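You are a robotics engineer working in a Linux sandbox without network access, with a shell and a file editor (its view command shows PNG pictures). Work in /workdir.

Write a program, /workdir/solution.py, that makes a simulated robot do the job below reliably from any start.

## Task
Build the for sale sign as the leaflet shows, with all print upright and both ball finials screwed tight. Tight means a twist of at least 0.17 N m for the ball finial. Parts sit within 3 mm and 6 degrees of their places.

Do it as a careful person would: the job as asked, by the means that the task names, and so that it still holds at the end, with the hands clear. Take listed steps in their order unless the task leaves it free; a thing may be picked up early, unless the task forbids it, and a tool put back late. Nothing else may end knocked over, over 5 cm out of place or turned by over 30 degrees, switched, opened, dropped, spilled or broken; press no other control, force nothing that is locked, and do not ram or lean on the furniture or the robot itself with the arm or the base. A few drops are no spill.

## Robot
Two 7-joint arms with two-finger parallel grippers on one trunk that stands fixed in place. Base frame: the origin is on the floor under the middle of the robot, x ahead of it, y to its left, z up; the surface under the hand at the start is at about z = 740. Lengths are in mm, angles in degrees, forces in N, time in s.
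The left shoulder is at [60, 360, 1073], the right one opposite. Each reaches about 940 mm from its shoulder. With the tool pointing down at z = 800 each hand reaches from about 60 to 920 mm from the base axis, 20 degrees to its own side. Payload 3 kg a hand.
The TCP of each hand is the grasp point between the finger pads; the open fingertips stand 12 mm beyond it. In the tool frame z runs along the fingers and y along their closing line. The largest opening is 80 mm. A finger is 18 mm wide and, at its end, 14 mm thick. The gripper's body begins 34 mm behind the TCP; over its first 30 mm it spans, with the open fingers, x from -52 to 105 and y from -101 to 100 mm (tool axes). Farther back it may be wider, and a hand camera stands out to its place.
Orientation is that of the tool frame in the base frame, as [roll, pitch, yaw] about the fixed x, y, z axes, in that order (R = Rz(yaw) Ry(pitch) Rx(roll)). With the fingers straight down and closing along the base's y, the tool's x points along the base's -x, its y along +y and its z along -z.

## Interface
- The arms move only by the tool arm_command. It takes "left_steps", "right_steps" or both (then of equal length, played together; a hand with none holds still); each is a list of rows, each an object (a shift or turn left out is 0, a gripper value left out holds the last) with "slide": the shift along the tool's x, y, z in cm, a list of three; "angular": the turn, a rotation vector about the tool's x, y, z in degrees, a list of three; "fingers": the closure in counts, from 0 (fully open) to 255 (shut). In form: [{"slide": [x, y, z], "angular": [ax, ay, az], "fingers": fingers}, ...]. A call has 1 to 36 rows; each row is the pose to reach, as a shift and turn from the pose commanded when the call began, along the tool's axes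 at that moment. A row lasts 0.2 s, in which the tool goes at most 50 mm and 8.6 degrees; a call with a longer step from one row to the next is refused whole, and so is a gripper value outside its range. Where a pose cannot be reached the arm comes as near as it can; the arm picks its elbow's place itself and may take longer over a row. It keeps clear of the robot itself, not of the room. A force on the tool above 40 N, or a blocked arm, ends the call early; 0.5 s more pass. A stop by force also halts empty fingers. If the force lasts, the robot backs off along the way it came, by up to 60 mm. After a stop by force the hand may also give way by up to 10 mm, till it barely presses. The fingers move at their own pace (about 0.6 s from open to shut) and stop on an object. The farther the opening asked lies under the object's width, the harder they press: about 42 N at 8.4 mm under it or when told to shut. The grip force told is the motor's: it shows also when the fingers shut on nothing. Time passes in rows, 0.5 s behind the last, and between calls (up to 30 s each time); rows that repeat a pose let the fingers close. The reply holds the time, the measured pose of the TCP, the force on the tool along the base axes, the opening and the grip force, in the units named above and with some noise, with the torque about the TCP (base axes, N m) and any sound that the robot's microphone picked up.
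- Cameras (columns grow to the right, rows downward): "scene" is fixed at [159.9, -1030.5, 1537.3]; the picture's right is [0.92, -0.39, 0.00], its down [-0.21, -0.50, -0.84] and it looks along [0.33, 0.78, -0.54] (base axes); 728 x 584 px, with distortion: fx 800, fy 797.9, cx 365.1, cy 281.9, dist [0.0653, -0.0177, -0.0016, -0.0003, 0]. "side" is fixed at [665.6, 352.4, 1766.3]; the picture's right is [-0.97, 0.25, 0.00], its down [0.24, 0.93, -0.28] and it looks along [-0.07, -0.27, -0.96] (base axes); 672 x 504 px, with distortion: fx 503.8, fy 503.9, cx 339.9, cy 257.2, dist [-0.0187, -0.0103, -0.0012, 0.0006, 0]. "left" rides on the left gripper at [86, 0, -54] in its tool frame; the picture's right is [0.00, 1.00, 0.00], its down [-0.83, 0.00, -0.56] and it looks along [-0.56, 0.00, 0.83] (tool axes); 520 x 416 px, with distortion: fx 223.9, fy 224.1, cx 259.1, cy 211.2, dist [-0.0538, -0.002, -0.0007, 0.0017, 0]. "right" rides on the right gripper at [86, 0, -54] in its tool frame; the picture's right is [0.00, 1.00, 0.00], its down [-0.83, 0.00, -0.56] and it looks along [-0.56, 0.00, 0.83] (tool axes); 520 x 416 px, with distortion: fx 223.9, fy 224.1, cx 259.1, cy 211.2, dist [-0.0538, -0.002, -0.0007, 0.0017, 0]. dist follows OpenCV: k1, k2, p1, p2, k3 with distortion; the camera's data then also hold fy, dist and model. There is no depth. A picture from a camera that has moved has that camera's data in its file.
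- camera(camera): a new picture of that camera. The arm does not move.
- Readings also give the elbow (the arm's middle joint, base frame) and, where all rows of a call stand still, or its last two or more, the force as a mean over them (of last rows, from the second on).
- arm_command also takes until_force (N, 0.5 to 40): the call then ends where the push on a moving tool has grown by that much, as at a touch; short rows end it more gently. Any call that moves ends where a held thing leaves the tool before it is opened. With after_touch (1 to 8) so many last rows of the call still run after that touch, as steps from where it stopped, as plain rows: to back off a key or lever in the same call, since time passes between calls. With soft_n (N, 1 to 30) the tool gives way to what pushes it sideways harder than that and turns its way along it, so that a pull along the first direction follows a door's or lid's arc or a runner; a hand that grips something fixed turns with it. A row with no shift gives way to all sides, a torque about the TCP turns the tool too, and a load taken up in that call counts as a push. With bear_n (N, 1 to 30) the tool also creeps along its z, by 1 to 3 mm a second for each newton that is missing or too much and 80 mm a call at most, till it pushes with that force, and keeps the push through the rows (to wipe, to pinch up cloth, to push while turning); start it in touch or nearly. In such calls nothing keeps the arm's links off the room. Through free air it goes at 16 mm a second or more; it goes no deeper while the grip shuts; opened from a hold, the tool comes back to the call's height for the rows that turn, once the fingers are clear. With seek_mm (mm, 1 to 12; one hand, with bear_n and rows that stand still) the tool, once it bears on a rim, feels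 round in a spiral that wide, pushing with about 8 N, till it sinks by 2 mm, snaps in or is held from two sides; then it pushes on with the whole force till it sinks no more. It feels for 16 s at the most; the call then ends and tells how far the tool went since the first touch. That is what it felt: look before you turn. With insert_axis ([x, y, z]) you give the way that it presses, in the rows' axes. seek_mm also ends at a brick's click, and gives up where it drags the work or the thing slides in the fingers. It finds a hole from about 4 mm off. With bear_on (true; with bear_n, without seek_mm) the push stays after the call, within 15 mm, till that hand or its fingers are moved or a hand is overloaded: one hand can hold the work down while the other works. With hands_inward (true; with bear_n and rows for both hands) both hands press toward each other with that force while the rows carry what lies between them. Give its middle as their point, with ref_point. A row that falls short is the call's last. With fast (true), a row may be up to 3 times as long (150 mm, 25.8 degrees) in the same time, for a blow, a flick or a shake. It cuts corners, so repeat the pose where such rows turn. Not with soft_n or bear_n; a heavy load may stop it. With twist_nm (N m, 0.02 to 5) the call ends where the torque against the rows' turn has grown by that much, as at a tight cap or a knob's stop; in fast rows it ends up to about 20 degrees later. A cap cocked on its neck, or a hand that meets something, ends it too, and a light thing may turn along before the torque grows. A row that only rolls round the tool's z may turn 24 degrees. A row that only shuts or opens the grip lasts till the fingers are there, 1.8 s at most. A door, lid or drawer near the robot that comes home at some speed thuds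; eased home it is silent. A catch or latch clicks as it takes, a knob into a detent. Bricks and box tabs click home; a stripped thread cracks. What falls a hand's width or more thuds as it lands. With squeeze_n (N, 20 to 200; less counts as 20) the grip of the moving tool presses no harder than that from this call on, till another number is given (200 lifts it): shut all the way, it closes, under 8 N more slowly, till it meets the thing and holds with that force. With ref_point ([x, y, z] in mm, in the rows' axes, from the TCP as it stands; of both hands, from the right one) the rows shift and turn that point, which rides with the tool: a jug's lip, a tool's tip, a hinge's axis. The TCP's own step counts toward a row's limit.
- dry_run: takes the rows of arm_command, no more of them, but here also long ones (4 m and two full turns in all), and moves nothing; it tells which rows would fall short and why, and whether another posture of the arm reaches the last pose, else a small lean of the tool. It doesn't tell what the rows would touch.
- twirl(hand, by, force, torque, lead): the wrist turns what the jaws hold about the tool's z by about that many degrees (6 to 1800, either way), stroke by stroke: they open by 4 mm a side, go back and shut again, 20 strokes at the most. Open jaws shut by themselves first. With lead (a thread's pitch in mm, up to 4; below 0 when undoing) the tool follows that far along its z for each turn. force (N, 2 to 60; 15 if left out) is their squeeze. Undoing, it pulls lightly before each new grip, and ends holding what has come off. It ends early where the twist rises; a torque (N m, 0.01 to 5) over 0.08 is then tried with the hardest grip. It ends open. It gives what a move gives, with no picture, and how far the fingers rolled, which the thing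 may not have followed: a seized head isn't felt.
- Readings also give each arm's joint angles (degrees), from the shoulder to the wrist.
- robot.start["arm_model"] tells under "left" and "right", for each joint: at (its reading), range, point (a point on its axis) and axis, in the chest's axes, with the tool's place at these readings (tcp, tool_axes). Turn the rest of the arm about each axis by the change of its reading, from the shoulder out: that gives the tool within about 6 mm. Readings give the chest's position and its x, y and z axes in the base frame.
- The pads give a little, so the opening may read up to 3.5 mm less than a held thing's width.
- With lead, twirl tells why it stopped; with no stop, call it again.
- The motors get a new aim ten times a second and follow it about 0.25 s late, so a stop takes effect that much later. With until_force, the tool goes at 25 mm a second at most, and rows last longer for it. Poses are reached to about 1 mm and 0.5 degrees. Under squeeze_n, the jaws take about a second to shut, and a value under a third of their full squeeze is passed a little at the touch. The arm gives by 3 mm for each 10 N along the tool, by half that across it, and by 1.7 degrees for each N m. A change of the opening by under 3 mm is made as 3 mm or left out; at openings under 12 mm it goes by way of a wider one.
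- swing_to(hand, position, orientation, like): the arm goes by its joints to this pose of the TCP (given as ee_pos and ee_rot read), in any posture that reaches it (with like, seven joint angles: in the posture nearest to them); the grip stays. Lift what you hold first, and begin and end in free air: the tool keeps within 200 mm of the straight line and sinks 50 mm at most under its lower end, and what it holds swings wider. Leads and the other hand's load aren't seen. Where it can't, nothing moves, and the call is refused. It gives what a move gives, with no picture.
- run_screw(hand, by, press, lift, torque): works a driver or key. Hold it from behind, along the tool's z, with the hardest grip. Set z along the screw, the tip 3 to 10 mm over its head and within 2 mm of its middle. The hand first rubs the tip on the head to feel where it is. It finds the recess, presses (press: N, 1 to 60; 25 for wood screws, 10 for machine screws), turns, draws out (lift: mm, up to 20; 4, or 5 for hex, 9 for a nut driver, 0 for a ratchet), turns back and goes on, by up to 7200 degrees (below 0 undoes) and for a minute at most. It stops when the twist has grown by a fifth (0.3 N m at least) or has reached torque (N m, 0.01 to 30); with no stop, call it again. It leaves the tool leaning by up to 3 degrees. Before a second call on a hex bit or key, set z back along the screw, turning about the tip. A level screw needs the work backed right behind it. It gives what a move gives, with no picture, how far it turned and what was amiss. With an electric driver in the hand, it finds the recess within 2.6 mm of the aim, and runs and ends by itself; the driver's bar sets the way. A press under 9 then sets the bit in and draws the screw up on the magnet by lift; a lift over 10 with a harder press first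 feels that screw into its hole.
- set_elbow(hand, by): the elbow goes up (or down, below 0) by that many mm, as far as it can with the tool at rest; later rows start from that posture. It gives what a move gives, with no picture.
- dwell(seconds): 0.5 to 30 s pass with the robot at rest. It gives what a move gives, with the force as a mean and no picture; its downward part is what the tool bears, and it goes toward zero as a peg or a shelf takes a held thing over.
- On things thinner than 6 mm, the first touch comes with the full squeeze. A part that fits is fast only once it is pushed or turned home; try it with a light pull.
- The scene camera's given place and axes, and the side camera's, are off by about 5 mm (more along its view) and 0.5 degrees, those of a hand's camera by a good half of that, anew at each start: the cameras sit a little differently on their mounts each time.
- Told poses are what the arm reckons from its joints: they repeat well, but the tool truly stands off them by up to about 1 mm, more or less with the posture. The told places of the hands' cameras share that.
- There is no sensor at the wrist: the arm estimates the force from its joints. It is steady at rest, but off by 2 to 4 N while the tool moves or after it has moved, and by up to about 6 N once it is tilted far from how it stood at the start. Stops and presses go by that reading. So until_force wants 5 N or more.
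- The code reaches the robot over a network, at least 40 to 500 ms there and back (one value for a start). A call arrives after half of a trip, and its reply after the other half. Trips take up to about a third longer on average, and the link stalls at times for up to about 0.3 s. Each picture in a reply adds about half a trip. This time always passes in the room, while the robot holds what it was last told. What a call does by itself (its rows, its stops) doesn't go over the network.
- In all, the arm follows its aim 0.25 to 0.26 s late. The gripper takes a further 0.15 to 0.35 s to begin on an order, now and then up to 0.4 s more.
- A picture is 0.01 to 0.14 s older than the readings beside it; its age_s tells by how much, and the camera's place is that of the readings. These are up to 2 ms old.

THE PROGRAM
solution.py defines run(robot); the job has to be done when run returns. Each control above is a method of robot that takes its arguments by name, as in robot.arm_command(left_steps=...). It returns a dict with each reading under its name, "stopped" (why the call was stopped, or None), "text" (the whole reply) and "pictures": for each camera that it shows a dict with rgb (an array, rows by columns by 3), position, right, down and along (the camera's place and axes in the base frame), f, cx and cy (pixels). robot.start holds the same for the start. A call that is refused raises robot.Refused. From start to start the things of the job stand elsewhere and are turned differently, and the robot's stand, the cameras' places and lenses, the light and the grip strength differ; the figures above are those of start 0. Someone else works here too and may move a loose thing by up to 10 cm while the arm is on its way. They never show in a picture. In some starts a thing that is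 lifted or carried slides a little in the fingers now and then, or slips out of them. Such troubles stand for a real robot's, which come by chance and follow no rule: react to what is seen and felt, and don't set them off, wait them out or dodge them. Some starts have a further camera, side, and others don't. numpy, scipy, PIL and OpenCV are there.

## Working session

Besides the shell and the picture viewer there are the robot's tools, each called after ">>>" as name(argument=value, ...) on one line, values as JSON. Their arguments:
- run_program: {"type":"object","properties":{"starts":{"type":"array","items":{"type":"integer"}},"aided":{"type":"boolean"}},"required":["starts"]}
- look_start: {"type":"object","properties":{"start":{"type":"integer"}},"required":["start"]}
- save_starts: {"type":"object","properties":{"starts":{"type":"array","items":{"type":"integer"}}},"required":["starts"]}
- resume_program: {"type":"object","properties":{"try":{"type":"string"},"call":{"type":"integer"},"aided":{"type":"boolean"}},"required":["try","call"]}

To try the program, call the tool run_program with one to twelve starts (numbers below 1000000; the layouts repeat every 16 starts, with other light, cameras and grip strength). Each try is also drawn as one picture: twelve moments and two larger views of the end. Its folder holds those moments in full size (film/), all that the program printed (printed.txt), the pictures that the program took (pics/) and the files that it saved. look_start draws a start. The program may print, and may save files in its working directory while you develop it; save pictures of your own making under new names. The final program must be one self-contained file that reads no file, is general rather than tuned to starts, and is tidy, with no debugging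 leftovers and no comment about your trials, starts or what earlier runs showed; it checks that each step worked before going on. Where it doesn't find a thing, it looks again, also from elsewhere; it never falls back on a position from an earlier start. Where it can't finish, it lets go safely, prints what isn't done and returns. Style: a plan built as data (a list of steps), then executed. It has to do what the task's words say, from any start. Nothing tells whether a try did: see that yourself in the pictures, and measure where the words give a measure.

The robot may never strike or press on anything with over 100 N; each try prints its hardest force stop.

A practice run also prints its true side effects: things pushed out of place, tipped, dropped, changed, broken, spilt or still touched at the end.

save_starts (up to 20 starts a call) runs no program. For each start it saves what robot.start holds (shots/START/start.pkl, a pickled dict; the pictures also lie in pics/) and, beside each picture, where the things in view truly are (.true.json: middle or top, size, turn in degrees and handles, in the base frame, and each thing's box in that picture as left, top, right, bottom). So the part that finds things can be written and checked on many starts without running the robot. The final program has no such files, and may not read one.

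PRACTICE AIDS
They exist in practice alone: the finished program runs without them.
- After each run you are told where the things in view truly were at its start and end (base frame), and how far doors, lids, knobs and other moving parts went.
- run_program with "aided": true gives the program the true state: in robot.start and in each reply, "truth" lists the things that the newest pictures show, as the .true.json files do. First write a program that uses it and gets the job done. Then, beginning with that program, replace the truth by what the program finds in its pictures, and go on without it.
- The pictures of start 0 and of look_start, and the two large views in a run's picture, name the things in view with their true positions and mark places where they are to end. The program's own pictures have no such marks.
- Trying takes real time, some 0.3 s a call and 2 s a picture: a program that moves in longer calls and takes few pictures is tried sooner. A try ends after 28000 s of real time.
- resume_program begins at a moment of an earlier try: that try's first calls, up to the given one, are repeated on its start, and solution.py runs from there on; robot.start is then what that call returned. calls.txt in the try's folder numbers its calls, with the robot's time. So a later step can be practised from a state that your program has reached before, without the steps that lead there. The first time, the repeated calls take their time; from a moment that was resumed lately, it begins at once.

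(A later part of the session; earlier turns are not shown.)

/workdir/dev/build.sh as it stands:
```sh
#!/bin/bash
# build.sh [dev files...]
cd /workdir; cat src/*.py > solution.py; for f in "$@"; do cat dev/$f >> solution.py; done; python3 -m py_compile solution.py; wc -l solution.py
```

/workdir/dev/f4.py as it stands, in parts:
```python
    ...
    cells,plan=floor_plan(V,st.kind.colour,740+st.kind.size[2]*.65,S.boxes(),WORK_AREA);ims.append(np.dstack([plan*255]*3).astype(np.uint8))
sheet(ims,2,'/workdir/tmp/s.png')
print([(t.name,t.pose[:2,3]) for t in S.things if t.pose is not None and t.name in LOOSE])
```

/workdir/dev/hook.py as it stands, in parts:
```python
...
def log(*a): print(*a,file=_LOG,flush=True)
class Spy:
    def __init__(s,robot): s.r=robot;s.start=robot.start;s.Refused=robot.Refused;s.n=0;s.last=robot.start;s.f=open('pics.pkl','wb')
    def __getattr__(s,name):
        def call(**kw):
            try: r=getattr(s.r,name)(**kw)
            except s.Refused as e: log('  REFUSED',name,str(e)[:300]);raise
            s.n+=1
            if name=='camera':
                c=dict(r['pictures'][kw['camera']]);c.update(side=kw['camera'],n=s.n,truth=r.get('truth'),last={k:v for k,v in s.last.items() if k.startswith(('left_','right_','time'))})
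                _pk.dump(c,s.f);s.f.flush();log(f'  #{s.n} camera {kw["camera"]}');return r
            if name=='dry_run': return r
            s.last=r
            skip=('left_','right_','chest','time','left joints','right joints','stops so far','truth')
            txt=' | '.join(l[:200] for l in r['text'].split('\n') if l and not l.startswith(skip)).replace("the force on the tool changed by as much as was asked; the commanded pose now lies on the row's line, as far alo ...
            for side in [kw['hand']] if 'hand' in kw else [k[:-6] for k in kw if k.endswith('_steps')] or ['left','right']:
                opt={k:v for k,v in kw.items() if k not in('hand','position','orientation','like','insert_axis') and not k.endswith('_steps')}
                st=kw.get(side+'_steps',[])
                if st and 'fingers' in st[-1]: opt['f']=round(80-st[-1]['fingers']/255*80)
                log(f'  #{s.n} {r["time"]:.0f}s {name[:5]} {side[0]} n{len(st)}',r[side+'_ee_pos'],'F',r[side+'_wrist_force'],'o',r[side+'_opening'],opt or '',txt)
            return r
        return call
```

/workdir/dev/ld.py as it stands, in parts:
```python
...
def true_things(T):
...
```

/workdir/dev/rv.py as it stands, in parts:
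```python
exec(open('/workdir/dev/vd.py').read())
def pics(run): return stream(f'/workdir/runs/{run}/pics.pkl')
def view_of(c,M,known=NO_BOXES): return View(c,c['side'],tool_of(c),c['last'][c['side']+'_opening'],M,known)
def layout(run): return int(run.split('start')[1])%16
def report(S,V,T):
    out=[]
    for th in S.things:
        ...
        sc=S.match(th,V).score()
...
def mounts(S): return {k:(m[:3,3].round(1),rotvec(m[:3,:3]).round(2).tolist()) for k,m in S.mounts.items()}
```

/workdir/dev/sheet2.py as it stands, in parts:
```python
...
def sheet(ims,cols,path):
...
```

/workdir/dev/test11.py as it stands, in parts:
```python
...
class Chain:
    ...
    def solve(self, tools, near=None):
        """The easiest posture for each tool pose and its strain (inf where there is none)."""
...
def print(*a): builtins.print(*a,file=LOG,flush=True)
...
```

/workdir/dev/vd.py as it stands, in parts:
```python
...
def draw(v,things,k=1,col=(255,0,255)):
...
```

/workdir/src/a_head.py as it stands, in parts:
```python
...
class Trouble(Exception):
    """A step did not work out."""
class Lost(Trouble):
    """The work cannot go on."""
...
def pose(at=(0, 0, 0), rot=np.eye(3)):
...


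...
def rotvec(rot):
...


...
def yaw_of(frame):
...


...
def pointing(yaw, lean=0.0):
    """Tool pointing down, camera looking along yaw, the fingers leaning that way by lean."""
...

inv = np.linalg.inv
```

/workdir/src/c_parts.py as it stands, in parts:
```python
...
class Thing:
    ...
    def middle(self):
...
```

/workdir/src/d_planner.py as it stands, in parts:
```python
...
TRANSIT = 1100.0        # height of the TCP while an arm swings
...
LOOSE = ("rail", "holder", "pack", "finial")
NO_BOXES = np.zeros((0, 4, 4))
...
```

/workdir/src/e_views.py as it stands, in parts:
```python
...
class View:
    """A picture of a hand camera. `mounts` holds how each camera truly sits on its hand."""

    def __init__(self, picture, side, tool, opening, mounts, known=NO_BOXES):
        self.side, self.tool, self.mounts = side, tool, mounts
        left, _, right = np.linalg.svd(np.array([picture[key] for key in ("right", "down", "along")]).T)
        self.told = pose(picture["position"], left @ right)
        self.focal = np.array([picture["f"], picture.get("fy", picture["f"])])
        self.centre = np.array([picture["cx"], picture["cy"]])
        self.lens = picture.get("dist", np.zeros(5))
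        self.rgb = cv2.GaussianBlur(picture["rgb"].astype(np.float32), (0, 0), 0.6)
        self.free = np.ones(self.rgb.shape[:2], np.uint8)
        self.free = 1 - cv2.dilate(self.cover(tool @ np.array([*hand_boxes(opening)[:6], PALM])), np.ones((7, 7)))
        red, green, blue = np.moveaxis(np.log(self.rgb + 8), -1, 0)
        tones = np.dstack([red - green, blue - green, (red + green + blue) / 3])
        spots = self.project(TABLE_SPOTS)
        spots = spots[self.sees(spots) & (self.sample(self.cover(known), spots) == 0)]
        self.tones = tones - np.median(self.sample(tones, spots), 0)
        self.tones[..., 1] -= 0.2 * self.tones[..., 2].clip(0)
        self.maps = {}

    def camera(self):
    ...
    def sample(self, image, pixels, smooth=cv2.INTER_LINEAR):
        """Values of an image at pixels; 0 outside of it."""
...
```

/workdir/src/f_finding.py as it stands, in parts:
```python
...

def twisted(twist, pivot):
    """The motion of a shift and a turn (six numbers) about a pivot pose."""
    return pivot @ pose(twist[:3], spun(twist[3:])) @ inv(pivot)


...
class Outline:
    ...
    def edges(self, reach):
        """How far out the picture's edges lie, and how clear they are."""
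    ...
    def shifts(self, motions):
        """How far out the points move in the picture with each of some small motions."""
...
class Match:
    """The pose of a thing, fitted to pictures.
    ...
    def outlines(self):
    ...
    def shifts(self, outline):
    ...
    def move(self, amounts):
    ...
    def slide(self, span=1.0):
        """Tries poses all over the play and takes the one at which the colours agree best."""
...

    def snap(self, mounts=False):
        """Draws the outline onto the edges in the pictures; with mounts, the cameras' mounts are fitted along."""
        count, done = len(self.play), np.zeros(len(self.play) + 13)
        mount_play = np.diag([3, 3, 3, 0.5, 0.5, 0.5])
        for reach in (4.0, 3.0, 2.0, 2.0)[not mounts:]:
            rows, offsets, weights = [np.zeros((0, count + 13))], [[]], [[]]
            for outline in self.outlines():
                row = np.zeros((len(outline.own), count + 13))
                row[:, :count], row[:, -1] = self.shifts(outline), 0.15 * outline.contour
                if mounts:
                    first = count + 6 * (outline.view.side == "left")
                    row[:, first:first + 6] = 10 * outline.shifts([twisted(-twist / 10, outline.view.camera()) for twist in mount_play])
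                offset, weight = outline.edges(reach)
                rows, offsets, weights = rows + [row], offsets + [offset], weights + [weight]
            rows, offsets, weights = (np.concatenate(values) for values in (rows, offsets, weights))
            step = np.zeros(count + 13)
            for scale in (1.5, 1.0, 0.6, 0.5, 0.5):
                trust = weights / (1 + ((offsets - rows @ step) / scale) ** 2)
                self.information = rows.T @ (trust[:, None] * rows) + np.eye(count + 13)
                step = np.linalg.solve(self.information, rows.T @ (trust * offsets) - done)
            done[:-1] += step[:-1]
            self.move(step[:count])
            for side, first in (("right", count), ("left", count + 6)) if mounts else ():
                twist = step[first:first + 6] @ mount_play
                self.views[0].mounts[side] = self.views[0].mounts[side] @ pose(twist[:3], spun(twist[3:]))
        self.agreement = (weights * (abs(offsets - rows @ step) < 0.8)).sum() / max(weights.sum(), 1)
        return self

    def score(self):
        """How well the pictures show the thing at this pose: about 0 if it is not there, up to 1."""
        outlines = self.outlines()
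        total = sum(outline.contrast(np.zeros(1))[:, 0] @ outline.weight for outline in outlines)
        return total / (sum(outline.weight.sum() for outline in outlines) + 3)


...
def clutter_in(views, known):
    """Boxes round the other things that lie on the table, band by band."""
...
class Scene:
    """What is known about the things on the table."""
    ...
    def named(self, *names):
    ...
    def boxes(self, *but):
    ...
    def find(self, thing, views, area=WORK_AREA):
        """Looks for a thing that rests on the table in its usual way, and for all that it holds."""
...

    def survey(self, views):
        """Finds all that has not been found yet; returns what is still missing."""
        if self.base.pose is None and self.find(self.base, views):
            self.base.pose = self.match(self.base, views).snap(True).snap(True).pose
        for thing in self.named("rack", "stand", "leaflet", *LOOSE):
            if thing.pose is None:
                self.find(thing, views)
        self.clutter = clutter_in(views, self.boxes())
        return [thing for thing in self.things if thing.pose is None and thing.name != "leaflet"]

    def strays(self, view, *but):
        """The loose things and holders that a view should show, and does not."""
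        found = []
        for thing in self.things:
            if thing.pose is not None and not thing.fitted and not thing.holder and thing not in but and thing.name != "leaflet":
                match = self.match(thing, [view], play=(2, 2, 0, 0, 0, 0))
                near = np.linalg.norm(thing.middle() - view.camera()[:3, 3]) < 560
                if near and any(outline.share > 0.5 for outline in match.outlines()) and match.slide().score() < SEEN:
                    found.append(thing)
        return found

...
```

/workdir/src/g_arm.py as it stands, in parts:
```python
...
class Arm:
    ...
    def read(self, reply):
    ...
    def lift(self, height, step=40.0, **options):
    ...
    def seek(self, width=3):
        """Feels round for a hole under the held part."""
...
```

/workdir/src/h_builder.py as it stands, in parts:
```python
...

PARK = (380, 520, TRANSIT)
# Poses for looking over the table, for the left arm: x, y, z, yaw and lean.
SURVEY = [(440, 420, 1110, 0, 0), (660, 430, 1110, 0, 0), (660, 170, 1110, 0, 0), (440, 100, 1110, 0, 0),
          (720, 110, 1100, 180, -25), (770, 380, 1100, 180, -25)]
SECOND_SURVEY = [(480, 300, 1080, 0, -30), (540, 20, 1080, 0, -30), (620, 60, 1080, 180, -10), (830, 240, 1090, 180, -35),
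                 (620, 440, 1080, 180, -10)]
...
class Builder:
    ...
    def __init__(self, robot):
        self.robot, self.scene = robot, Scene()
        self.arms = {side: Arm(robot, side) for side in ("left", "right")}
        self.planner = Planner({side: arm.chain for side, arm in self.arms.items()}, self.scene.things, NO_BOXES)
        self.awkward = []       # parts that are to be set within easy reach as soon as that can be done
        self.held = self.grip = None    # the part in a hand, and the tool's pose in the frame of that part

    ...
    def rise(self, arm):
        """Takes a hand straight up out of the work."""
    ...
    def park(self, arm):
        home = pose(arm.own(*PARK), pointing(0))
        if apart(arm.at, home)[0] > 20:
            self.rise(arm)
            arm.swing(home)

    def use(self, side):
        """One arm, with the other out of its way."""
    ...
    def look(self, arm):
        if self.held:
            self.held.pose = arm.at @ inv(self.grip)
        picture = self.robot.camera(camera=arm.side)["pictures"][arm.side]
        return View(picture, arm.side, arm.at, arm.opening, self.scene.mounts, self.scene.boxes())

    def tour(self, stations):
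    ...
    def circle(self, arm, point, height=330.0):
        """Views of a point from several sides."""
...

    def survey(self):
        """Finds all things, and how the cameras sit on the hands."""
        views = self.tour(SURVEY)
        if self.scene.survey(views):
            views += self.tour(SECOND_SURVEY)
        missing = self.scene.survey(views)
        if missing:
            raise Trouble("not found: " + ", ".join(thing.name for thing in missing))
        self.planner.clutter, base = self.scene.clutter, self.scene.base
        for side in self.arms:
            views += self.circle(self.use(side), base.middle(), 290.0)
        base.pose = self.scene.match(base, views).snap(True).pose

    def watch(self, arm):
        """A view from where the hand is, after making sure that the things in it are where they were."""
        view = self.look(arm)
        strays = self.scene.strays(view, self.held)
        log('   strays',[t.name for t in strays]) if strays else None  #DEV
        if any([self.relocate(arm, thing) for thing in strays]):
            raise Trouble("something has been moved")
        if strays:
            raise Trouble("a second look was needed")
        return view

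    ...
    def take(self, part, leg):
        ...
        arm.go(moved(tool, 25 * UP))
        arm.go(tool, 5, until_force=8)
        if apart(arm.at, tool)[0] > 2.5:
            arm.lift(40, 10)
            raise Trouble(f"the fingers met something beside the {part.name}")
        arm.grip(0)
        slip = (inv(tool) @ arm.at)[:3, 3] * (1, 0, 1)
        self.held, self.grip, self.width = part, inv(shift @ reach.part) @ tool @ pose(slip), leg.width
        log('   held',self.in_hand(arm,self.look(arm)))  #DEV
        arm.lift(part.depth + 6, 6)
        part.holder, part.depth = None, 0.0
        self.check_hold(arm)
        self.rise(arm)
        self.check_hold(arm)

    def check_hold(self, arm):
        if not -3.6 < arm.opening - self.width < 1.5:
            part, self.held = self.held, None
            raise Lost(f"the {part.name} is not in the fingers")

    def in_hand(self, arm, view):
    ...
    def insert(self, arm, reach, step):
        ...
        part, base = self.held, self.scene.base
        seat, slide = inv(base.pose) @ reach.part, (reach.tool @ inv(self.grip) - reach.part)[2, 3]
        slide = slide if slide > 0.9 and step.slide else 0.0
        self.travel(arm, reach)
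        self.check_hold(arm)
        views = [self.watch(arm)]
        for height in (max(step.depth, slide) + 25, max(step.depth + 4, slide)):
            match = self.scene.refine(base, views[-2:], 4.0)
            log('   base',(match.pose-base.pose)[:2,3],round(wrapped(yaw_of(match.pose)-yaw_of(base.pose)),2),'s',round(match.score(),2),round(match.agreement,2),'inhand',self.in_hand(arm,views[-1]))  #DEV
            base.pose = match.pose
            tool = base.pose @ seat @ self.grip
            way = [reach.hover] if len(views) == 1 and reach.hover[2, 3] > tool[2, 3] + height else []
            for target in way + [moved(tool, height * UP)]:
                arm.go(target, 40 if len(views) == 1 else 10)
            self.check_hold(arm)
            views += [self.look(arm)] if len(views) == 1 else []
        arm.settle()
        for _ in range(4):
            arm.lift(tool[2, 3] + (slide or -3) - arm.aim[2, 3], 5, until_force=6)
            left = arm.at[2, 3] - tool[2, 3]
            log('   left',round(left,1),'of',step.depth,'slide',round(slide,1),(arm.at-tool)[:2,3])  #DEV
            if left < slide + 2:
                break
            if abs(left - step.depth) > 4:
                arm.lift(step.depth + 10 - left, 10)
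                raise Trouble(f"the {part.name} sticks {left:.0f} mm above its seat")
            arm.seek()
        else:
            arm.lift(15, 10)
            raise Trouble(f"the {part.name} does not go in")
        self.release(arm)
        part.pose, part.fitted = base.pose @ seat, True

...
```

```bash
cd /workdir && python3 - <<'E'
import re
p='src/f_finding.py';s=open(p).read()
a=s.index('    def snap(self, mounts=False):');b=s.index('    def score(self):')
s=s[:a]+'''    def alone(self, outline):
        """How far out the edges lie if the thing is fitted to this one view by itself, and how surely."""
        own = Match(self.kind, self.pose, [outline.view], self.others, (16, 16, 0, 0, 0, 4)).slide().slide(0.3).snap()
        return outline.shifts([own.pose @ inv(self.pose)])[:, 0], outline.weight * max(own.score(), 0) * own.agreement ** 4

    def snap(self, mounts=None):
        """Draws the outline onto the edges in the pictures. Given the cameras' mounts, it fits these along."""
        count, done = len(self.play), np.zeros(len(self.play) + 13)
        columns = {"right": slice(count, count + 6), "left": slice(count + 6, count + 12)} if mounts else {}
        for reach in (10.0, 4.0, 3.0, 2.0, 2.0, 2.0) if mounts else (3.0, 2.0, 2.0):
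            rows, offsets, weights = [np.zeros((0, count + 13))], [[]], [[]]
            for outline in self.outlines():
                row = np.zeros((len(outline.own), count + 13))
                row[:, :count], row[:, -1] = self.shifts(outline), 0.15 * outline.contour
                if mounts:
                    nudges = [twisted(-twist / 10, outline.view.camera()) for twist in np.diag(MOUNT_PLAY)]
                    row[:, columns[outline.view.side]] = 10 * outline.shifts(nudges)
                offset, weight = self.alone(outline) if reach > 4 else outline.edges(reach)
                rows, offsets, weights = rows + [row], offsets + [offset], weights + [weight]
            rows, offsets, weights = (np.concatenate(values) for values in (rows, offsets, weights))
            for side, column in columns.items():
                done[column] = np.r_[mounts[side][:3, 3], rotvec(mounts[side][:3, :3])] / MOUNT_PLAY
            step = np.zeros(count + 13)
            for scale in max(reach / 2, 1) * np.array([1.5, 1.0, 0.6, 0.4, 0.4]):
                trust = weights / (1 + ((offsets - rows @ step) / scale) ** 2)
                self.information = rows.T @ (trust[:, None] * rows) + np.eye(count + 13)
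                step = np.linalg.solve(self.information, rows.T @ (trust * offsets) - done)
            done[:count] += step[:count]
            self.move(step[:count])
            for side, column in columns.items():
                mounts[side] = mounts[side] @ twisted(step[column] * MOUNT_PLAY, np.eye(4))
        self.agreement = (weights * (abs(offsets - rows @ step) < 0.8)).sum() / max(weights.sum(), 1)
        return self

'''+s[b:]
s=s.replace('''def twisted(twist, pivot):''','''MOUNT_PLAY = np.array([3, 3, 3, 0.4, 0.4, 0.4])      # by how much a camera may sit off its told pose


def twisted(twist, pivot):''')
a=s.index('    def survey(self, views):');b=s.index('    def strays(')
s=s[:a]+'''    def calibrate(self, views):
        """Fits the base and the cameras' mounts to the views together; tells whether they all agree."""
        self.mounts.update(left=np.eye(4), right=np.eye(4))
        match = self.match(self.base, views).snap(self.mounts)
        self.base.pose = match.pose
        return match.agreement > 0.85

    def survey(self, views, *names):
        """Looks for those of the named things that have not been found yet; returns what is still missing."""
        for thing in self.named(*names):
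            if thing.pose is None:
                self.find(thing, views)
        return [thing.name for thing in self.named(*names) if thing.pose is None]

'''+s[b:]
open(p,'w').write(s)
E
cat > dev/r1.py <<'E'
exec(open('/workdir/dev/rv.py').read())
for run in sys.argv[1:]:
    S=Scene();P=pics(run);V=[view_of(c,S.mounts) for c in P[:12]];T=true_things(TRUTH[layout(run)])
    S.survey(V,'base','leaflet');S.calibrate(V);print(round(S.match(S.base,V).snap().agreement,2),end=' ')
    miss=S.survey(V,'rack','stand',*LOOSE);S.clutter=clutter_in(V,S.boxes());print(run,report(S,V,T),mounts(S),flush=True)
    sheet([draw(v,np.concatenate([S.boxes(),S.clutter])) for v in V],4,'/workdir/tmp/s.png')
E
export OMP_NUM_THREADS=1; (python3 dev/r1.py 012_start{16,17,19,22,24,25} > /tmp/o1 2>&1 &) ; python3 dev/r1.py 012_start{27,28,31} 013_start{32,34,35,41}; cat /tmp/o1
```

```text
0.97 012_start27 pen 13 BAD 1 0 {'left': (array([ 1.5, -2.8, -1.9]), [-0.17, -0.26, -0.35]), 'right': (array([ 1.3, -2. , -0.3]), [0.1, -0.01, -0.15])}
0.98 012_start28  {'left': (array([ 3.6,  3.9, -2.7]), [-0.07, 0.05, 0.29]), 'right': (array([2.2, 0.4, 1.2]), [-0.24, -0.09, -0.0])}
0.99 012_start31  {'left': (array([ 1.1,  0.4, -3.3]), [-0.0, -0.08, -0.11]), 'right': (array([3.7, 2.2, 1.3]), [0.27, -0.16, 0.15])}
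0.97 013_start32 pen 19 BAD 1 0 {'left': (array([ 0.4,  1.7, -3.2]), [0.06, -0.2, -0.04]), 'right': (array([-2.3,  0.9,  0. ]), [-0.46, 0.28, -0.21])}
0.98 013_start34 pen 20 BAD 1 0 {'left': (array([0.8, 0.4, 9. ]), [-0.1, -0.33, -0.17]), 'right': (array([ 1.1, -3.4, -0.8]), [-0.12, 0.06, -0.13])}
0.96 013_start35 pen 14 BAD 1 0 {'left': (array([ 2.8, -0.8, -3.7]), [0.03, 0.1, 0.26]), 'right': (array([ 2.4,  2.3, -0.4]), [-0.0, -0.09, -0.11])}
0.97 013_start41  {'left': (array([-0.3,  4.9, -5.5]), [0.12, 0.32, -0.05]), 'right': (array([ 3.3, -0. ,  2. ]), [-0.02, 0.16, 0.11])}
0.96 012_start16  {'left': (array([ 2.9, -2.6,  2.7]), [-0.06, 0.02, -0.01]), 'right': (array([ 0.9, -1.9, -0.3]), [0.13, 0.06, -0.14])}
0.98 012_start17  {'left': (array([1.2, 0.4, 1.6]), [0.04, -0.05, 0.01]), 'right': (array([1.6, 1.3, 6.6]), [-0.18, -0.09, 0.05])}
0.98 012_start19 pen 17 BAD 1 1 {'left': (array([1.8, 1.6, 1.4]), [0.02, -0.03, -0.19]), 'right': (array([3.9, 1.2, 5.1]), [-0.44, 0.1, 0.01])}
0.97 012_start22  {'left': (array([ 2.4, -0.3, -4.8]), [-0.03, 0.1, 0.27]), 'right': (array([ 1.7, -0.4,  1.1]), [-0.09, -0.04, -0.01])}
0.98 012_start24  {'left': (array([ 3.5,  2.5, -3. ]), [-0.2, -0.27, -0.05]), 'right': (array([-1.4,  0.1, -0.7]), [0.28, 0.2, -0.22])}
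0.97 012_start25 pen 19 BAD 2 0 {'left': (array([ 0.4,  2. , -6.9]), [0.04, 0.28, -0.12]), 'right': (array([2. , 0.2, 0.3]), [-0.03, -0.03, -0.03])}
```

```bash
cd /workdir && python3 - <<'E'
p='src/f_finding.py';s=open(p).read()
s=s.replace("np.array([3, 3, 3, 0.4, 0.4, 0.4])      #","np.array([2.5, 2.5, 5, 0.35, 0.35, 0.35])      #")
s=s.replace('''match = self.match(thing, [view], play=(2, 2, 0, 0, 0, 0))
                near''','''match = self.match(thing, [view], play=(4, 4, 0, 0, 0, 0))
                near''')
open(p,'w').write(s)
p='src/e_views.py';s=open(p).read()
s=s.replace('''mounts, known=NO_BOXES):''','''mounts, known=NO_BOXES, table_tone=None):''')
s=s.replace('''        self.tones = tones - np.median(self.sample(tones, spots), 0)
''','''        self.table_tone = np.median(self.sample(tones, spots), 0) if len(spots) > 150 or table_tone is None else table_tone
        self.tones = tones - self.table_tone
''')
s=s.replace('''`mounts` holds how each camera truly sits on its hand."""''','''`mounts` holds how each camera truly sits on its hand.

    Colours are measured against the table top, or, where too little of it is seen, against table_tone.
    """''')
open(p,'w').write(s)
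p='src/h_builder.py';s=open(p).read()
s=s.replace("PARK = (380, 520, TRANSIT)","PARK = (330, 600, TRANSIT)")
s=s.replace("home = pose(arm.own(*PARK), pointing(0))","home = pose(arm.own(*PARK), pointing(arm.own(0, 45, 0)[1]))")
s=s.replace('''        return View(picture, arm.side, arm.at, arm.opening, self.scene.mounts, self.scene.boxes())
''','''        view = View(picture, arm.side, arm.at, arm.opening, self.scene.mounts, self.scene.boxes(), self.tones.get(arm.side))
        self.tones[arm.side] = view.table_tone
        compare(self, arm)  #DEV
        return view
''')
s=s.replace('''        self.held = self.grip = None ''','''        self.tones = {}         # how the table last looked to each camera
        self.held = self.grip = None ''')
a=s.index('    def survey(self):');b=s.index('    def watch(')
s=s[:a]+'''    def survey(self):
        """Finds all things, and how the cameras sit on the hands."""
        scene = self.scene
        for stations in (SURVEY, SURVEY + SECOND_SURVEY, SURVEY + SECOND_SURVEY):
            views, missing = self.tour(stations), ["base"]
            for thing in scene.things:
                thing.pose = None
            if "base" not in scene.survey(views, "base", "leaflet"):
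                for side in self.arms:
                    views += self.circle(self.use(side), scene.base.middle(), 290.0)
                missing = scene.survey(views, "rack", "stand", *LOOSE) if scene.calibrate(views) else missing
            log('SURVEY missing',missing,{k:(m[:3,3].round(1),rotvec(m[:3,:3]).round(2).tolist()) for k,m in scene.mounts.items()})  #DEV
            if not missing:
                self.planner.clutter = clutter_in(views, scene.boxes())
                return
        raise Lost("not found: " + ", ".join(missing))

'''+s[b:]
s=s.replace('''            if abs(left - step.depth) > 4:
                arm.lift(step.depth + 10 - left, 10)
                raise Trouble(f"the {part.name} sticks {left:.0f} mm above its seat")
            arm.seek()
''','''            if left > step.depth + 4:
                arm.lift(10, 10)
                raise Trouble(f"the {part.name} sticks {left:.0f} mm above its seat")
            arm.seek()
''')
s=s.replace('''            arm.lift(15, 10)
            raise Trouble(f"the {part.name} does not go in")''','''            arm.lift(step.depth + 10 - left, 10)
            raise Trouble(f"the {part.name} does not go in")''')
s=s.replace('''        log('   held',self.in_hand(arm,self.look(arm)))  #DEV
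''','''        self.look(arm)  #DEV
''').replace(''','inhand',self.in_hand(arm,views[-1]))''',''')''')
s=s.replace('''        self.rise(arm)
        self.check_hold(arm)
''','''        self.rise(arm)
        self.look(arm)  #DEV
        self.check_hold(arm)
''')
s=s.replace('''            part, self.held = self.held, None
            raise Lost''','''            part, self.held = self.held, None
            self.tour(SURVEY)  #DEV
            raise Lost''')
open(p,'w').write(s)
p='dev/hook.py';s=open(p).read()
s=s.replace("_pk.dump(c,s.f);s.f.flush();log(f'  #{s.n} camera {kw[\"camera\"]}');return r","s.truth=r.get('truth');s.pic=c;return r")
s=s.replace("class Spy:","""NAMES={'sign base':'base','phone strip':'strip','for sale panel':'panel','open house plate':'plate','green feature tile':'green tile','teal feature tile':'teal tile','orange feature tile':'orange tile','grooved post':'post','top rail':'rail','card holder':'holder','business card pack':'pack','desk pen':'pen','ball finial':'finial','slotted panel holder':'rack','post holder':'stand'}
_SAID={}
def compare(b,arm):
    s=b.robot;out=[]
    s.pic.update(belief=[(t.name,t.pose,t.fitted,t is b.held) for t in b.scene.things],mounts=dict(b.scene.mounts),grip=b.grip);_pk.dump(s.pic,s.f);s.f.flush()
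    for t in s.truth or []:
        mine=[m for m in b.scene.named(NAMES.get(t['name'])) if m.pose is not None]
        if not mine: continue
        c=np.array(t['centre']);m=min(mine,key=lambda m:np.linalg.norm(m.middle()-c));d=c-m.middle()
        if m.name=='base': d[2]=0
        dt=t['tilt']-np.degrees(np.arccos(m.pose[2,2].clip(-1,1)))
        dy=0 if m.kind.round else (t['yaw']-yaw_of(m.pose)+90)%180-90
        if m is b.held: out.append(f'HELD {m.name} tool{d@arm.at[:3,:3]} dz {d[2]:.1f} dtilt {dt:.0f} dyaw {dy:.1f}')
        elif np.linalg.norm(np.r_[d,dt/2,dy/2]-_SAID.get(id(m),0))>2.3:
            _SAID[id(m)]=np.r_[d,dt/2,dy/2];out.append(f'TRUE {m.name} {d} dtilt {dt:.0f} dyaw {dy:.0f}')
    log(f'  #{s.n} camera {arm.side}',*out)
class Spy:""")
open(p,'w').write(s)
E
dev/build.sh hook.py
```

```text
1725 solution.py
```

>>> run_program(starts=[48,50,51,57,60,56], aided=true)

```text
start 48: the program ran to its end; ended at 183 s after 87 calls; force stops 0; side effects: none; picture: runs/014_start48/film.png
truly, at the start (base frame, mm): sign base middle [638.0, -2.0, 827.0], turned -90.0 degrees; phone strip middle [718.0, 334.0, 762.0], turned -91.0 degrees; for sale panel middle [778.0, 333.0, 792.0], turned -91.0 degrees; open house plate middle [658.0, 335.0, 765.0], turned -91.0 degrees; green feature tile middle [597.0, 276.0, 769.0], turned -91.0 degrees; teal feature tile middle [599.0, 396.0, 769.0], turned -91.0 degrees; orange feature tile middle [598.0, 336.0, 769.0], turned -91.0 degrees; grooved post middle [776.0, -229.0, 816.0], turned -94.0 degrees; grooved post middle [768.0, -348.0, 816.0], turned -94.0 degrees; top rail middle [509.0, 93.0, 747.0], turned -81.0 degrees; card holder middle [777.0, -77.0, 757.0], turned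 16.0 degrees; business card pack middle [642.0, -411.0, 765.0], turned -8.0 degrees; desk pen middle [772.0, -288.0, 806.0], turned -94.0 degrees; ball finial middle [499.0, -233.0, 752.0], turned 46.0 degrees; ball finial middle [765.0, -173.0, 752.0], turned 178.0 degrees; slotted panel holder middle [688.0, 335.0, 750.0], turned -91.0 degrees
truly, at the end (base frame, mm): sign base middle [638.0, -2.0, 827.0], turned -90.0 degrees; phone strip middle [718.0, 334.0, 762.0], turned -91.0 degrees; for sale panel middle [778.0, 333.0, 792.0], turned -91.0 degrees; open house plate middle [658.0, 335.0, 765.0], turned -91.0 degrees; green feature tile middle [597.0, 276.0, 769.0], turned -91.0 degrees; teal feature tile middle [599.0, 396.0, 769.0], turned -91.0 degrees; orange feature tile middle [598.0, 336.0, 769.0], turned -91.0 degrees; grooved post middle [776.0, -229.0, 816.0], turned -94.0 degrees; grooved post middle [768.0, -348.0, 816.0], turned -94.0 degrees; top rail middle [509.0, 93.0, 747.0], turned -81.0 degrees; card holder middle [745.0, -55.0, 765.0], turned 30.0 degrees; business card pack middle [642.0, -411.0, 765.0], turned -8.0 degrees; desk pen middle [772.0, -288.0, 806.0], turned -94.0 degrees; ball finial middle [499.0, -233.0, 752.0], turned 46.0 degrees; ball finial middle [765.0, -173.0, 752.0], turned 178.0 degrees; fan blade middle [530.0, -538.0, 766.0], turned 90.0 degrees
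Stopped: the holder is not in the fingers. Not done: post, post, strip, panel, rail, finial, finial, finial, finial, plate, orange tile, teal tile, green tile, holder, pack, pen

start 50: the program ran to its end; ended at 494 s after 228 calls; force stops 0; side effects: none; picture: runs/014_start50/film.png
truly, at the start (base frame, mm): sign base middle [622.0, -79.0, 827.0], turned -91.0 degrees; phone strip middle [708.0, 208.0, 762.0], turned -97.0 degrees; for sale panel middle [767.0, 201.0, 792.0], turned -97.0 degrees; open house plate middle [648.0, 216.0, 765.0], turned -97.0 degrees; green feature tile middle [581.0, 164.0, 769.0], turned -97.0 degrees; teal feature tile middle [596.0, 283.0, 769.0], turned -97.0 degrees; orange feature tile middle [589.0, 223.0, 769.0], turned -97.0 degrees; grooved post middle [737.0, -290.0, 816.0], turned -82.0 degrees; grooved post middle [754.0, -409.0, 816.0], turned -82.0 degrees; top rail middle [450.0, -85.0, 747.0], turned -94.0 degrees; card holder middle [453.0, -296.0, 757.0], turned 108.0 degrees; business card pack middle [752.0, 6.0, 765.0], turned -132.0 degrees; desk pen middle [746.0, -350.0, 806.0], turned -82.0 degrees; ball finial middle [351.0, -347.0, 752.0], turned -130.0 degrees; ball finial middle [567.0, -443.0, 752.0], turned -134.0 degrees; slotted panel holder middle [678.0, 212.0, 750.0], turned -97.0 degrees
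truly, at the end (base frame, mm): sign base middle [622.0, -79.0, 827.0], turned -91.0 degrees; phone strip middle [662.0, -80.0, 780.0], turned -91.0 degrees; for sale panel middle [662.0, -80.0, 842.0], turned -91.0 degrees; open house plate middle [648.0, 216.0, 765.0], turned -97.0 degrees; green feature tile middle [581.0, 164.0, 769.0], turned -97.0 degrees; teal feature tile middle [596.0, 283.0, 769.0], turned -97.0 degrees; orange feature tile middle [589.0, 223.0, 769.0], turned -97.0 degrees; grooved post middle [660.0, -168.0, 822.0], turned 90.0 degrees; grooved post middle [663.0, 8.0, 822.0], turned 89.0 degrees; top rail middle [662.0, -80.0, 896.0], turned -91.0 degrees; card holder middle [453.0, -296.0, 757.0], turned 108.0 degrees; business card pack middle [752.0, 6.0, 765.0], turned -132.0 degrees; desk pen middle [746.0, -350.0, 806.0], turned -82.0 degrees; ball finial middle [351.0, -347.0, 752.0], turned -130.0 degrees; ball finial middle [520.0, -381.0, 752.0], turned -140.0 degrees; fan blade middle [530.0, -638.0, 766.0], turned 90.0 degrees
Stopped: the finial is not in the fingers. Not done: finial, finial, finial, finial, plate, orange tile, teal tile, green tile, holder, pack, pen

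start 51: the program ran to its end; ended at 167 s after 81 calls; force stops 0; side effects: none; picture: runs/014_start51/film.png
truly, at the start (base frame, mm): sign base middle [513.0, -30.0, 827.0], turned 118.0 degrees; phone strip middle [717.0, 278.0, 762.0], turned -104.0 degrees; for sale panel middle [775.0, 263.0, 792.0], turned -104.0 degrees; open house plate middle [659.0, 293.0, 765.0], turned -104.0 degrees; green feature tile middle [586.0, 250.0, 769.0], turned -104.0 degrees; teal feature tile middle [616.0, 366.0, 769.0], turned -104.0 degrees; orange feature tile middle [601.0, 308.0, 769.0], turned -104.0 degrees; grooved post middle [834.0, -263.0, 816.0], turned -113.0 degrees; grooved post middle [788.0, -374.0, 816.0], turned -113.0 degrees; top rail middle [775.0, -52.0, 747.0], turned 89.0 degrees; card holder middle [541.0, -323.0, 757.0], turned 68.0 degrees; business card pack middle [696.0, -12.0, 765.0], turned 108.0 degrees; desk pen middle [811.0, -318.0, 806.0], turned -113.0 degrees; ball finial middle [609.0, -375.0, 752.0], turned 114.0 degrees; ball finial middle [706.0, -257.0, 752.0], turned -55.0 degrees; slotted panel holder middle [688.0, 286.0, 750.0], turned -104.0 degrees
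truly, at the end (base frame, mm): sign base middle [513.0, -30.0, 827.0], turned 118.0 degrees; phone strip middle [717.0, 278.0, 762.0], turned -104.0 degrees; for sale panel middle [775.0, 263.0, 792.0], turned -104.0 degrees; open house plate middle [659.0, 293.0, 765.0], turned -104.0 degrees; green feature tile middle [586.0, 250.0, 769.0], turned -104.0 degrees; teal feature tile middle [616.0, 366.0, 769.0], turned -104.0 degrees; orange feature tile middle [601.0, 308.0, 769.0], turned -104.0 degrees; grooved post middle [834.0, -263.0, 816.0], turned -113.0 degrees; grooved post middle [846.0, -409.0, 771.0], turned -118.0 degrees; top rail middle [775.0, -52.0, 747.0], turned 89.0 degrees; card holder middle [541.0, -323.0, 757.0], turned 68.0 degrees; business card pack middle [696.0, -12.0, 765.0], turned 108.0 degrees; desk pen middle [811.0, -318.0, 806.0], turned -113.0 degrees; ball finial middle [609.0, -375.0, 752.0], turned 114.0 degrees; ball finial middle [706.0, -257.0, 752.0], turned -55.0 degrees; fan blade middle [530.0, -538.0, 766.0], turned 90.0 degrees
Stopped: the post is not in the fingers. Not done: post, post, strip, panel, rail, finial, finial, finial, finial, plate, orange tile, teal tile, green tile, holder, pack, pen

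start 57: the program ran to its end; ended at 443 s after 228 calls; force stops 0; side effects: none; picture: runs/014_start57/film.png
truly, at the start (base frame, mm): sign base middle [616.0, -87.0, 827.0], turned -91.0 degrees; phone strip middle [613.0, 190.0, 762.0], turned -93.0 degrees; for sale panel middle [673.0, 187.0, 792.0], turned -93.0 degrees; open house plate middle [553.0, 194.0, 765.0], turned -93.0 degrees; green feature tile middle [490.0, 138.0, 769.0], turned -93.0 degrees; teal feature tile middle [497.0, 257.0, 769.0], turned -93.0 degrees; orange feature tile middle [494.0, 197.0, 769.0], turned -93.0 degrees; grooved post middle [804.0, -367.0, 816.0], turned -97.0 degrees; grooved post middle [789.0, -486.0, 816.0], turned -97.0 degrees; top rail middle [405.0, -172.0, 747.0], turned 79.0 degrees; card holder middle [673.0, -444.0, 757.0], turned -143.0 degrees; business card pack middle [726.0, -150.0, 765.0], turned 90.0 degrees; desk pen middle [796.0, -427.0, 806.0], turned -97.0 degrees; ball finial middle [503.0, -435.0, 752.0], turned 7.0 degrees; ball finial middle [788.0, -297.0, 752.0], turned 176.0 degrees; slotted panel holder middle [583.0, 192.0, 750.0], turned -93.0 degrees
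truly, at the end (base frame, mm): sign base middle [616.0, -87.0, 827.0], turned -91.0 degrees; phone strip middle [665.0, -88.0, 780.0], turned 95.0 degrees; for sale panel middle [653.0, -114.0, 844.0], turned 147.0 degrees; open house plate middle [554.0, 194.0, 765.0], turned -93.0 degrees; green feature tile middle [490.0, 138.0, 769.0], turned -93.0 degrees; teal feature tile middle [497.0, 257.0, 769.0], turned -93.0 degrees; orange feature tile middle [494.0, 197.0, 769.0], turned -93.0 degrees; grooved post middle [658.0, 0.0, 822.0], turned -91.0 degrees; grooved post middle [655.0, -176.0, 822.0], turned 90.0 degrees; top rail middle [523.0, -145.0, 753.0], turned 96.0 degrees; card holder middle [673.0, -444.0, 757.0], turned -143.0 degrees; business card pack middle [726.0, -150.0, 765.0], turned 90.0 degrees; desk pen middle [796.0, -427.0, 806.0], turned -97.0 degrees; ball finial middle [503.0, -435.0, 752.0], turned 7.0 degrees; ball finial middle [788.0, -297.0, 752.0], turned 176.0 degrees; fan blade middle [530.0, -638.0, 766.0], turned 90.0 degrees
Stopped: the rail is not in the fingers. Not done: rail, finial, finial, finial, finial, plate, orange tile, teal tile, green tile, holder, pack, pen

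start 60: the program ran to its end; ended at 1474 s after 426 calls; force stops 0; side effects: sg deck is still touched; picture: runs/014_start60/film.png
truly, at the start (base frame, mm): sign base middle [669.0, -6.0, 827.0], turned -165.0 degrees; phone strip middle [650.0, 222.0, 762.0], turned -96.0 degrees; for sale panel middle [710.0, 216.0, 792.0], turned -96.0 degrees; open house plate middle [591.0, 228.0, 765.0], turned -96.0 degrees; green feature tile middle [525.0, 175.0, 769.0], turned -96.0 degrees; teal feature tile middle [537.0, 294.0, 769.0], turned -96.0 degrees; orange feature tile middle [531.0, 234.0, 769.0], turned -96.0 degrees; grooved post middle [797.0, -264.0, 816.0], turned -93.0 degrees; grooved post middle [791.0, -383.0, 816.0], turned -93.0 degrees; top rail middle [417.0, -120.0, 747.0], turned 109.0 degrees; card holder middle [755.0, -171.0, 757.0], turned -5.0 degrees; business card pack middle [568.0, -370.0, 765.0], turned 175.0 degrees; desk pen middle [794.0, -323.0, 806.0], turned -93.0 degrees; ball finial middle [460.0, 115.0, 752.0], turned -161.0 degrees; ball finial middle [549.0, -269.0, 752.0], turned -76.0 degrees; slotted panel holder middle [620.0, 225.0, 750.0], turned -96.0 degrees
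truly, at the end (base frame, mm): sign base middle [669.0, -7.0, 827.0], turned -165.0 degrees; phone strip middle [679.0, -46.0, 780.0], turned 15.0 degrees; for sale panel middle [647.0, 60.0, 766.0], turned -76.0 degrees; open house plate middle [685.0, -44.0, 918.0], turned -165.0 degrees; green feature tile middle [526.0, 173.0, 769.0], turned -96.0 degrees; teal feature tile middle [537.0, 292.0, 769.0], turned -95.0 degrees; orange feature tile middle [328.0, 598.0, 1080.0], turned -45.0 degrees; grooved post middle [595.0, -68.0, 822.0], turned 15.0 degrees; grooved post middle [765.0, -23.0, 822.0], turned 14.0 degrees; top rail middle [681.0, -45.0, 896.0], turned 15.0 degrees; card holder middle [755.0, -171.0, 757.0], turned -5.0 degrees; business card pack middle [568.0, -370.0, 765.0], turned 175.0 degrees; desk pen middle [794.0, -323.0, 806.0], turned -93.0 degrees; ball finial middle [765.0, -23.0, 922.0], turned 137.0 degrees; ball finial middle [595.0, -69.0, 922.0], turned -23.0 degrees; fan blade middle [530.0, -588.0, 766.0], turned 90.0 degrees
Stopped: the orange tile cannot be placed. Not done: orange tile, teal tile, green tile, holder, pack, pen

start 56: the program ran to its end; ended at 687 s after 306 calls; force stops 0; side effects: none; picture: runs/014_start56/film.png
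truly, at the start (base frame, mm): sign base middle [716.0, 52.0, 827.0], turned -106.0 degrees; phone strip middle [721.0, 388.0, 762.0], turned -87.0 degrees; for sale panel middle [781.0, 391.0, 792.0], turned -87.0 degrees; open house plate middle [661.0, 385.0, 765.0], turned -87.0 degrees; green feature tile middle [603.0, 323.0, 769.0], turned -87.0 degrees; teal feature tile middle [598.0, 442.0, 769.0], turned -87.0 degrees; orange feature tile middle [601.0, 382.0, 769.0], turned -87.0 degrees; grooved post middle [813.0, -201.0, 816.0], turned -88.0 degrees; grooved post middle [817.0, -321.0, 816.0], turned -88.0 degrees; top rail middle [558.0, 0.0, 747.0], turned -85.0 degrees; card holder middle [603.0, -271.0, 757.0], turned 145.0 degrees; business card pack middle [913.0, -308.0, 765.0], turned 66.0 degrees; desk pen middle [815.0, -261.0, 806.0], turned -88.0 degrees; ball finial middle [615.0, -170.0, 752.0], turned 64.0 degrees; ball finial middle [692.0, -306.0, 752.0], turned 14.0 degrees; fan blade middle [580.0, -488.0, 766.0], turned 90.0 degrees
truly, at the end (base frame, mm): sign base middle [716.0, 52.0, 827.0], turned -106.0 degrees; phone strip middle [754.0, 42.0, 780.0], turned -106.0 degrees; for sale panel middle [880.0, 382.0, 742.0], turned -80.0 degrees; open house plate middle [661.0, 385.0, 765.0], turned -87.0 degrees; green feature tile middle [604.0, 323.0, 769.0], turned -87.0 degrees; teal feature tile middle [598.0, 442.0, 769.0], turned -87.0 degrees; orange feature tile middle [601.0, 383.0, 769.0], turned -87.0 degrees; grooved post middle [778.0, 127.0, 822.0], turned -106.0 degrees; grooved post middle [731.0, -43.0, 822.0], turned -106.0 degrees; top rail middle [558.0, 0.0, 747.0], turned -85.0 degrees; card holder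 middle [603.0, -271.0, 757.0], turned 145.0 degrees; business card pack middle [913.0, -308.0, 765.0], turned 66.0 degrees; desk pen middle [814.0, -261.0, 806.0], turned -88.0 degrees; ball finial middle [615.0, -170.0, 752.0], turned 64.0 degrees; ball finial middle [692.0, -306.0, 752.0], turned 14.0 degrees; fan blade middle [580.0, -488.0, 766.0], turned 90.0 degrees
Stopped: the panel is not in the fingers. Not done: panel, rail, finial, finial, finial, finial, plate, orange tile, teal tile, green tile, holder, pack, pen
```

```bash
cd /workdir && cat > dev/lg.sh <<'E'
#!/bin/bash
# lg.sh run from to : calls from..to without idle lines
awk -v a=$2 -v b=${3:-99999} '{ if (match($0,/^  #[0-9]+/)) n=substr($0,4,RLENGTH-3)+0; if (n>=a && n<=b) print }' runs/$1/log.txt | grep -Ev "camera (left|right)$" | sed -e 's/arm_c //' -e "s/{'until_force': \([0-9]*\)}/u\1/" -e 's/stopped in row \([0-9]*\) ([a-z]* hand)/@\1/' -e 's/\.[0-9],/,/g' -e 's/  */ /g' | cut -c1-${W:-220}
E
chmod +x dev/lg.sh; dev/lg.sh 014_start48 42 66; echo; dev/lg.sh 014_start51 42 66; echo; dev/lg.sh 014_start50 185 212
```

```text
SURVEY missing [] {'left': (array([ 0, 4, -2.7]), [0.08, -0.07, 0.06]), 'right': (array([-0, -2, -0.8]), [-0.39, -0, -0.09])}
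SITE [0. 0.] 0.0 ['holder']
CLEAR holder right 33
 #43 109s r n3 [647, -17, 1099.8] F [-0, 0, -3.2] o 80.0 
 #44 116s swing r n0 [721, -95, 1099.4] F [-1, -0, -1.9] o 80.0 
 #46 118s r n7 [757, -80, 839.5] F [-1, 0, -2.1] o 80.0 {'f': 80} 
 refine holder [ 4. -1. 0.] 0.0 s 0.87 0.68
TROUBLE the holder lies otherwise than it seemed
CLEAR holder right 34
 #48 122s r n8 [721, -95, 1100.0] F [-2, 1, -2.3] o 80.0 
 #49 122s swing r n0 [721, -96, 1100.0] F [-1, 1, -1.9] o 80.0 
 #50 camera right TRUE holder [-3.3 -0.3 0. ] dtilt -0 dyaw -0
 #51 125s r n7 [742, -87, 840.0] F [-1, 1, -0.9] o 80.0 {'f': 80} 
 refine holder [-0.2 -0.3 0. ] 0.1 s 0.84 0.65
 #53 127s r n1 [742, -88, 838.8] F [-1, 1, -1.7] o 48.0 {'f': 48} 
 #54 128s r n2 [742, -88, 793.9] F [-2, 0, -2.0] o 48.0 
 #55 130s r n6 [742, -88, 769.2] F [-1, 1, -2.1] o 48.0 u8 
 #56 132s r n1 [742, -88, 769.1] F [-1, 0, -1.6] o 24.0 {'f': 0} 
 #57 camera right HELD holder tool[-2.2 -0.3 0.4] dz -0.1 dtilt -0 dyaw -0.3
 #58 133s r n2 [742, -88, 774.7] F [-1, 0, -3.4] o 24.0 
 #59 135s r n9 [742, -88, 922.5] F [-2, 0, -1.0] o 0.0 @5: the held thing left the tool; the commanded pose is now the measured one
 #60 camera right HELD holder tool[ -8.2 -31.4 147.8] dz -145.5 dtilt 83 dyaw 13.7
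 #61 137s r n6 [721, -96, 1100.2] F [-0, 1, -2.7] o 0.0 
 #62 142s swing r n0 [439, -419, 1109.7] F [-2, -0, -1.2] o 0.0 
 #63 camera right TRUE holder [ -34.9 22.5 -145.5] dtilt 83 dyaw 14
 #64 144s swing r n0 [659, -429, 1109.8] F [-2, -0, -2.0] o 0.0 
 #66 146s swing r n0 [659, -169, 1109.6] F [-1, 0, -0.2] o 0.0 

 #42 107s r n3 [519, -41, 1100.6] F [-0, -3, -1.4] o 80.0 
 #43 110s swing r n0 [770, -374, 1107.8] F [-1, -2, -0.8] o 80.0 
 #44 camera right TRUE base [-0.1 0.1 0. ] dtilt -0 dyaw 0
 #45 112s r n5 [789, -373, 952.4] F [-1, -0, -1.6] o 80.0 {'f': 80} 
 refine post [-0.3 -0.8 0. ] 0.4 s 0.42 0.99
 #47 113s r n1 [789, -373, 952.2] F [-2, -1, -0.6] o 48.0 {'f': 48} 
 #48 114s r n2 [789, -374, 908.1] F [-1, -2, -0.1] o 48.0 
 #49 116s r n6 [789, -374, 882.1] F [-0, -1, -2.3] o 48.0 u8 
 #50 118s r n1 [789, -374, 882.0] F [-0, -1, -2.3] o 23.9 {'f': 0} 
 #51 camera right HELD post tool[ 1. 0.1 -0.4] dz 0.5 dtilt 0 dyaw -0.1
 #52 120s r n5 [788, -374, 906.7] F [-1, -0, -1.8] o 23.9 
 #53 121s r n6 [788, -374, 1003.8] F [-0, -1, -1.4] o 0.0 @3: the held thing left the tool; the commanded pose is now the measured one
 #54 camera right TRUE post [ 11.1 -146.1 -45.5] dtilt 107 dyaw -6
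 #55 122s r n4 [773, -374, 1100.2] F [0, -2, -0.8] o 0.0 
 #56 125s swing r n0 [440, -419, 1110.4] F [-1, -2, -1.6] o 0.0 
 #57 camera right TRUE post [-0.9 -0.1 -0.5] dtilt 0 dyaw -1 TRUE post [ 11.1 -146.1 -45.5] dtilt 107 dyaw -6
 #58 128s swing r n0 [659, -430, 1110.8] F [-0, -0, -1.1] o 0.0 
 #59 camera right TRUE post [-0.9 -0.1 -0.5] dtilt 0 dyaw -1 TRUE post [ 11.1 -146.1 -45.5] dtilt 107 dyaw -6
 #60 130s swing r n0 [659, -169, 1110.0] F [-0, -1, -1.1] o 0.0 
 #61 camera right TRUE post [-0.9 -0.1 -0.5] dtilt 0 dyaw -1 TRUE post [ 11.1 -146.1 -45.5] dtilt 107 dyaw -6
 #62 132s swing r n0 [440, -100, 1109.9] F [-0, -1, -0.8] o 0.0 
 #63 camera right TRUE post [-0.9 -0.1 -0.5] dtilt 0 dyaw -1 TRUE post [ 11.1 -146.1 -45.5] dtilt 107 dyaw -6
 #64 138s swing r n0 [721, -110, 1100.0] F [-2, -3, -2.8] o 0.0 
 #65 camera right TRUE post [-0.9 -0.1 -0.5] dtilt 0 dyaw -1 TRUE post [ 11.1 -146.1 -45.5] dtilt 107 dyaw -6
 #66 140s swing r n0 [770, -379, 1100.5] F [-0, -0, -1.8] o 0.0 

 #185 402s l n4 [662, -81, 932.4] F [0, 0, -1.2] o 39.4 
 #186 403s l n2 [661, -81, 971.7] F [-0, 0, -1.5] o 39.4 
 confirm rail 0.2 s 0.88 0.47
LEG finial right 8 w 24.0 final True [-3.5 0. 12. ] tilt [30, -60]
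 #188 416s l n5 [658, -78, 1100.3] F [0, 0, -1.0] o 39.4 
 #189 420s swing l n0 [329, 599, 1100.1] F [-0, -0, -0.3] o 39.4 
 #190 423s swing r n0 [571, -436, 1100.3] F [-2, -0, 1.0] o 17.9 
 #192 426s r n7 [571, -437, 826.0] F [-2, -0, 1.7] o 80.0 {'f': 80} 
 refine finial [-0.1 -0.7 0. ] 0.2 s 0.48 0.68
 #194 429s r n1 [571, -437, 825.5] F [-2, -1, 0.8] o 48.0 {'f': 48} 
 #195 430s r n2 [571, -437, 780.9] F [-2, 0, 0.7] o 48.0 
 #196 432s r n6 [571, -437, 755.3] F [-3, -1, 1.7] o 48.0 u8 
 #197 434s r n1 [571, -437, 755.4] F [-3, -0, 1.8] o 23.4 {'f': 0} 
 #198 camera right HELD finial tool[ 0. -0.1 0. ] dz 0.0 dtilt 2 dyaw 0.0
 #199 436s r n2 [571, -437, 761.7] F [-2, -0, -0.4] o 23.4 
 #200 438s r n9 [571, -438, 964.3] F [-1, -0, 1.4] o 0.0 heard: thud | @6: the held thing left the tool; the commanded pose is now the measured one
 #201 camera right TRUE finial [169.1 -34.4 0. ] dtilt 2 dyaw 0
 #202 441s r n5 [570, -437, 1100.7] F [-1, -0, 0.0] o 0.0 
 #203 444s swing r n0 [440, -420, 1110.2] F [0, 0, 1.6] o 0.0 
 #204 camera right TRUE finial [ 0.1 -0.4 0. ] dtilt 2 dyaw 0 TRUE finial [169.1 -34.4 0. ] dtilt 2 dyaw 0
 #205 448s swing r n0 [660, -430, 1110.1] F [-0, -0, 1.1] o 0.0 
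 #206 camera right TRUE finial [ 0.1 -0.4 0. ] dtilt 2 dyaw 0 TRUE finial [169.1 -34.4 0. ] dtilt 2 dyaw 0
 #207 450s swing r n0 [659, -168, 1109.8] F [0, -2, 0.4] o 0.0 
 #208 camera right TRUE finial [ 0.1 -0.4 0. ] dtilt 2 dyaw 0 TRUE finial [169.1 -34.4 0. ] dtilt 2 dyaw 0
 #209 453s swing r n0 [439, -100, 1110.1] F [0, -0, 0.5] o 0.0 
 #210 camera right TRUE finial [ 0.1 -0.4 0. ] dtilt 2 dyaw 0 TRUE finial [169.1 -34.4 0. ] dtilt 2 dyaw 0
 #211 459s swing r n0 [719, -110, 1099.7] F [-1, -0, 0.0] o 0.0 
 #212 camera right TRUE finial [ 0.1 -0.4 0. ] dtilt 2 dyaw 0 TRUE finial [169.1 -34.4 0. ] dtilt 2 dyaw 0
```

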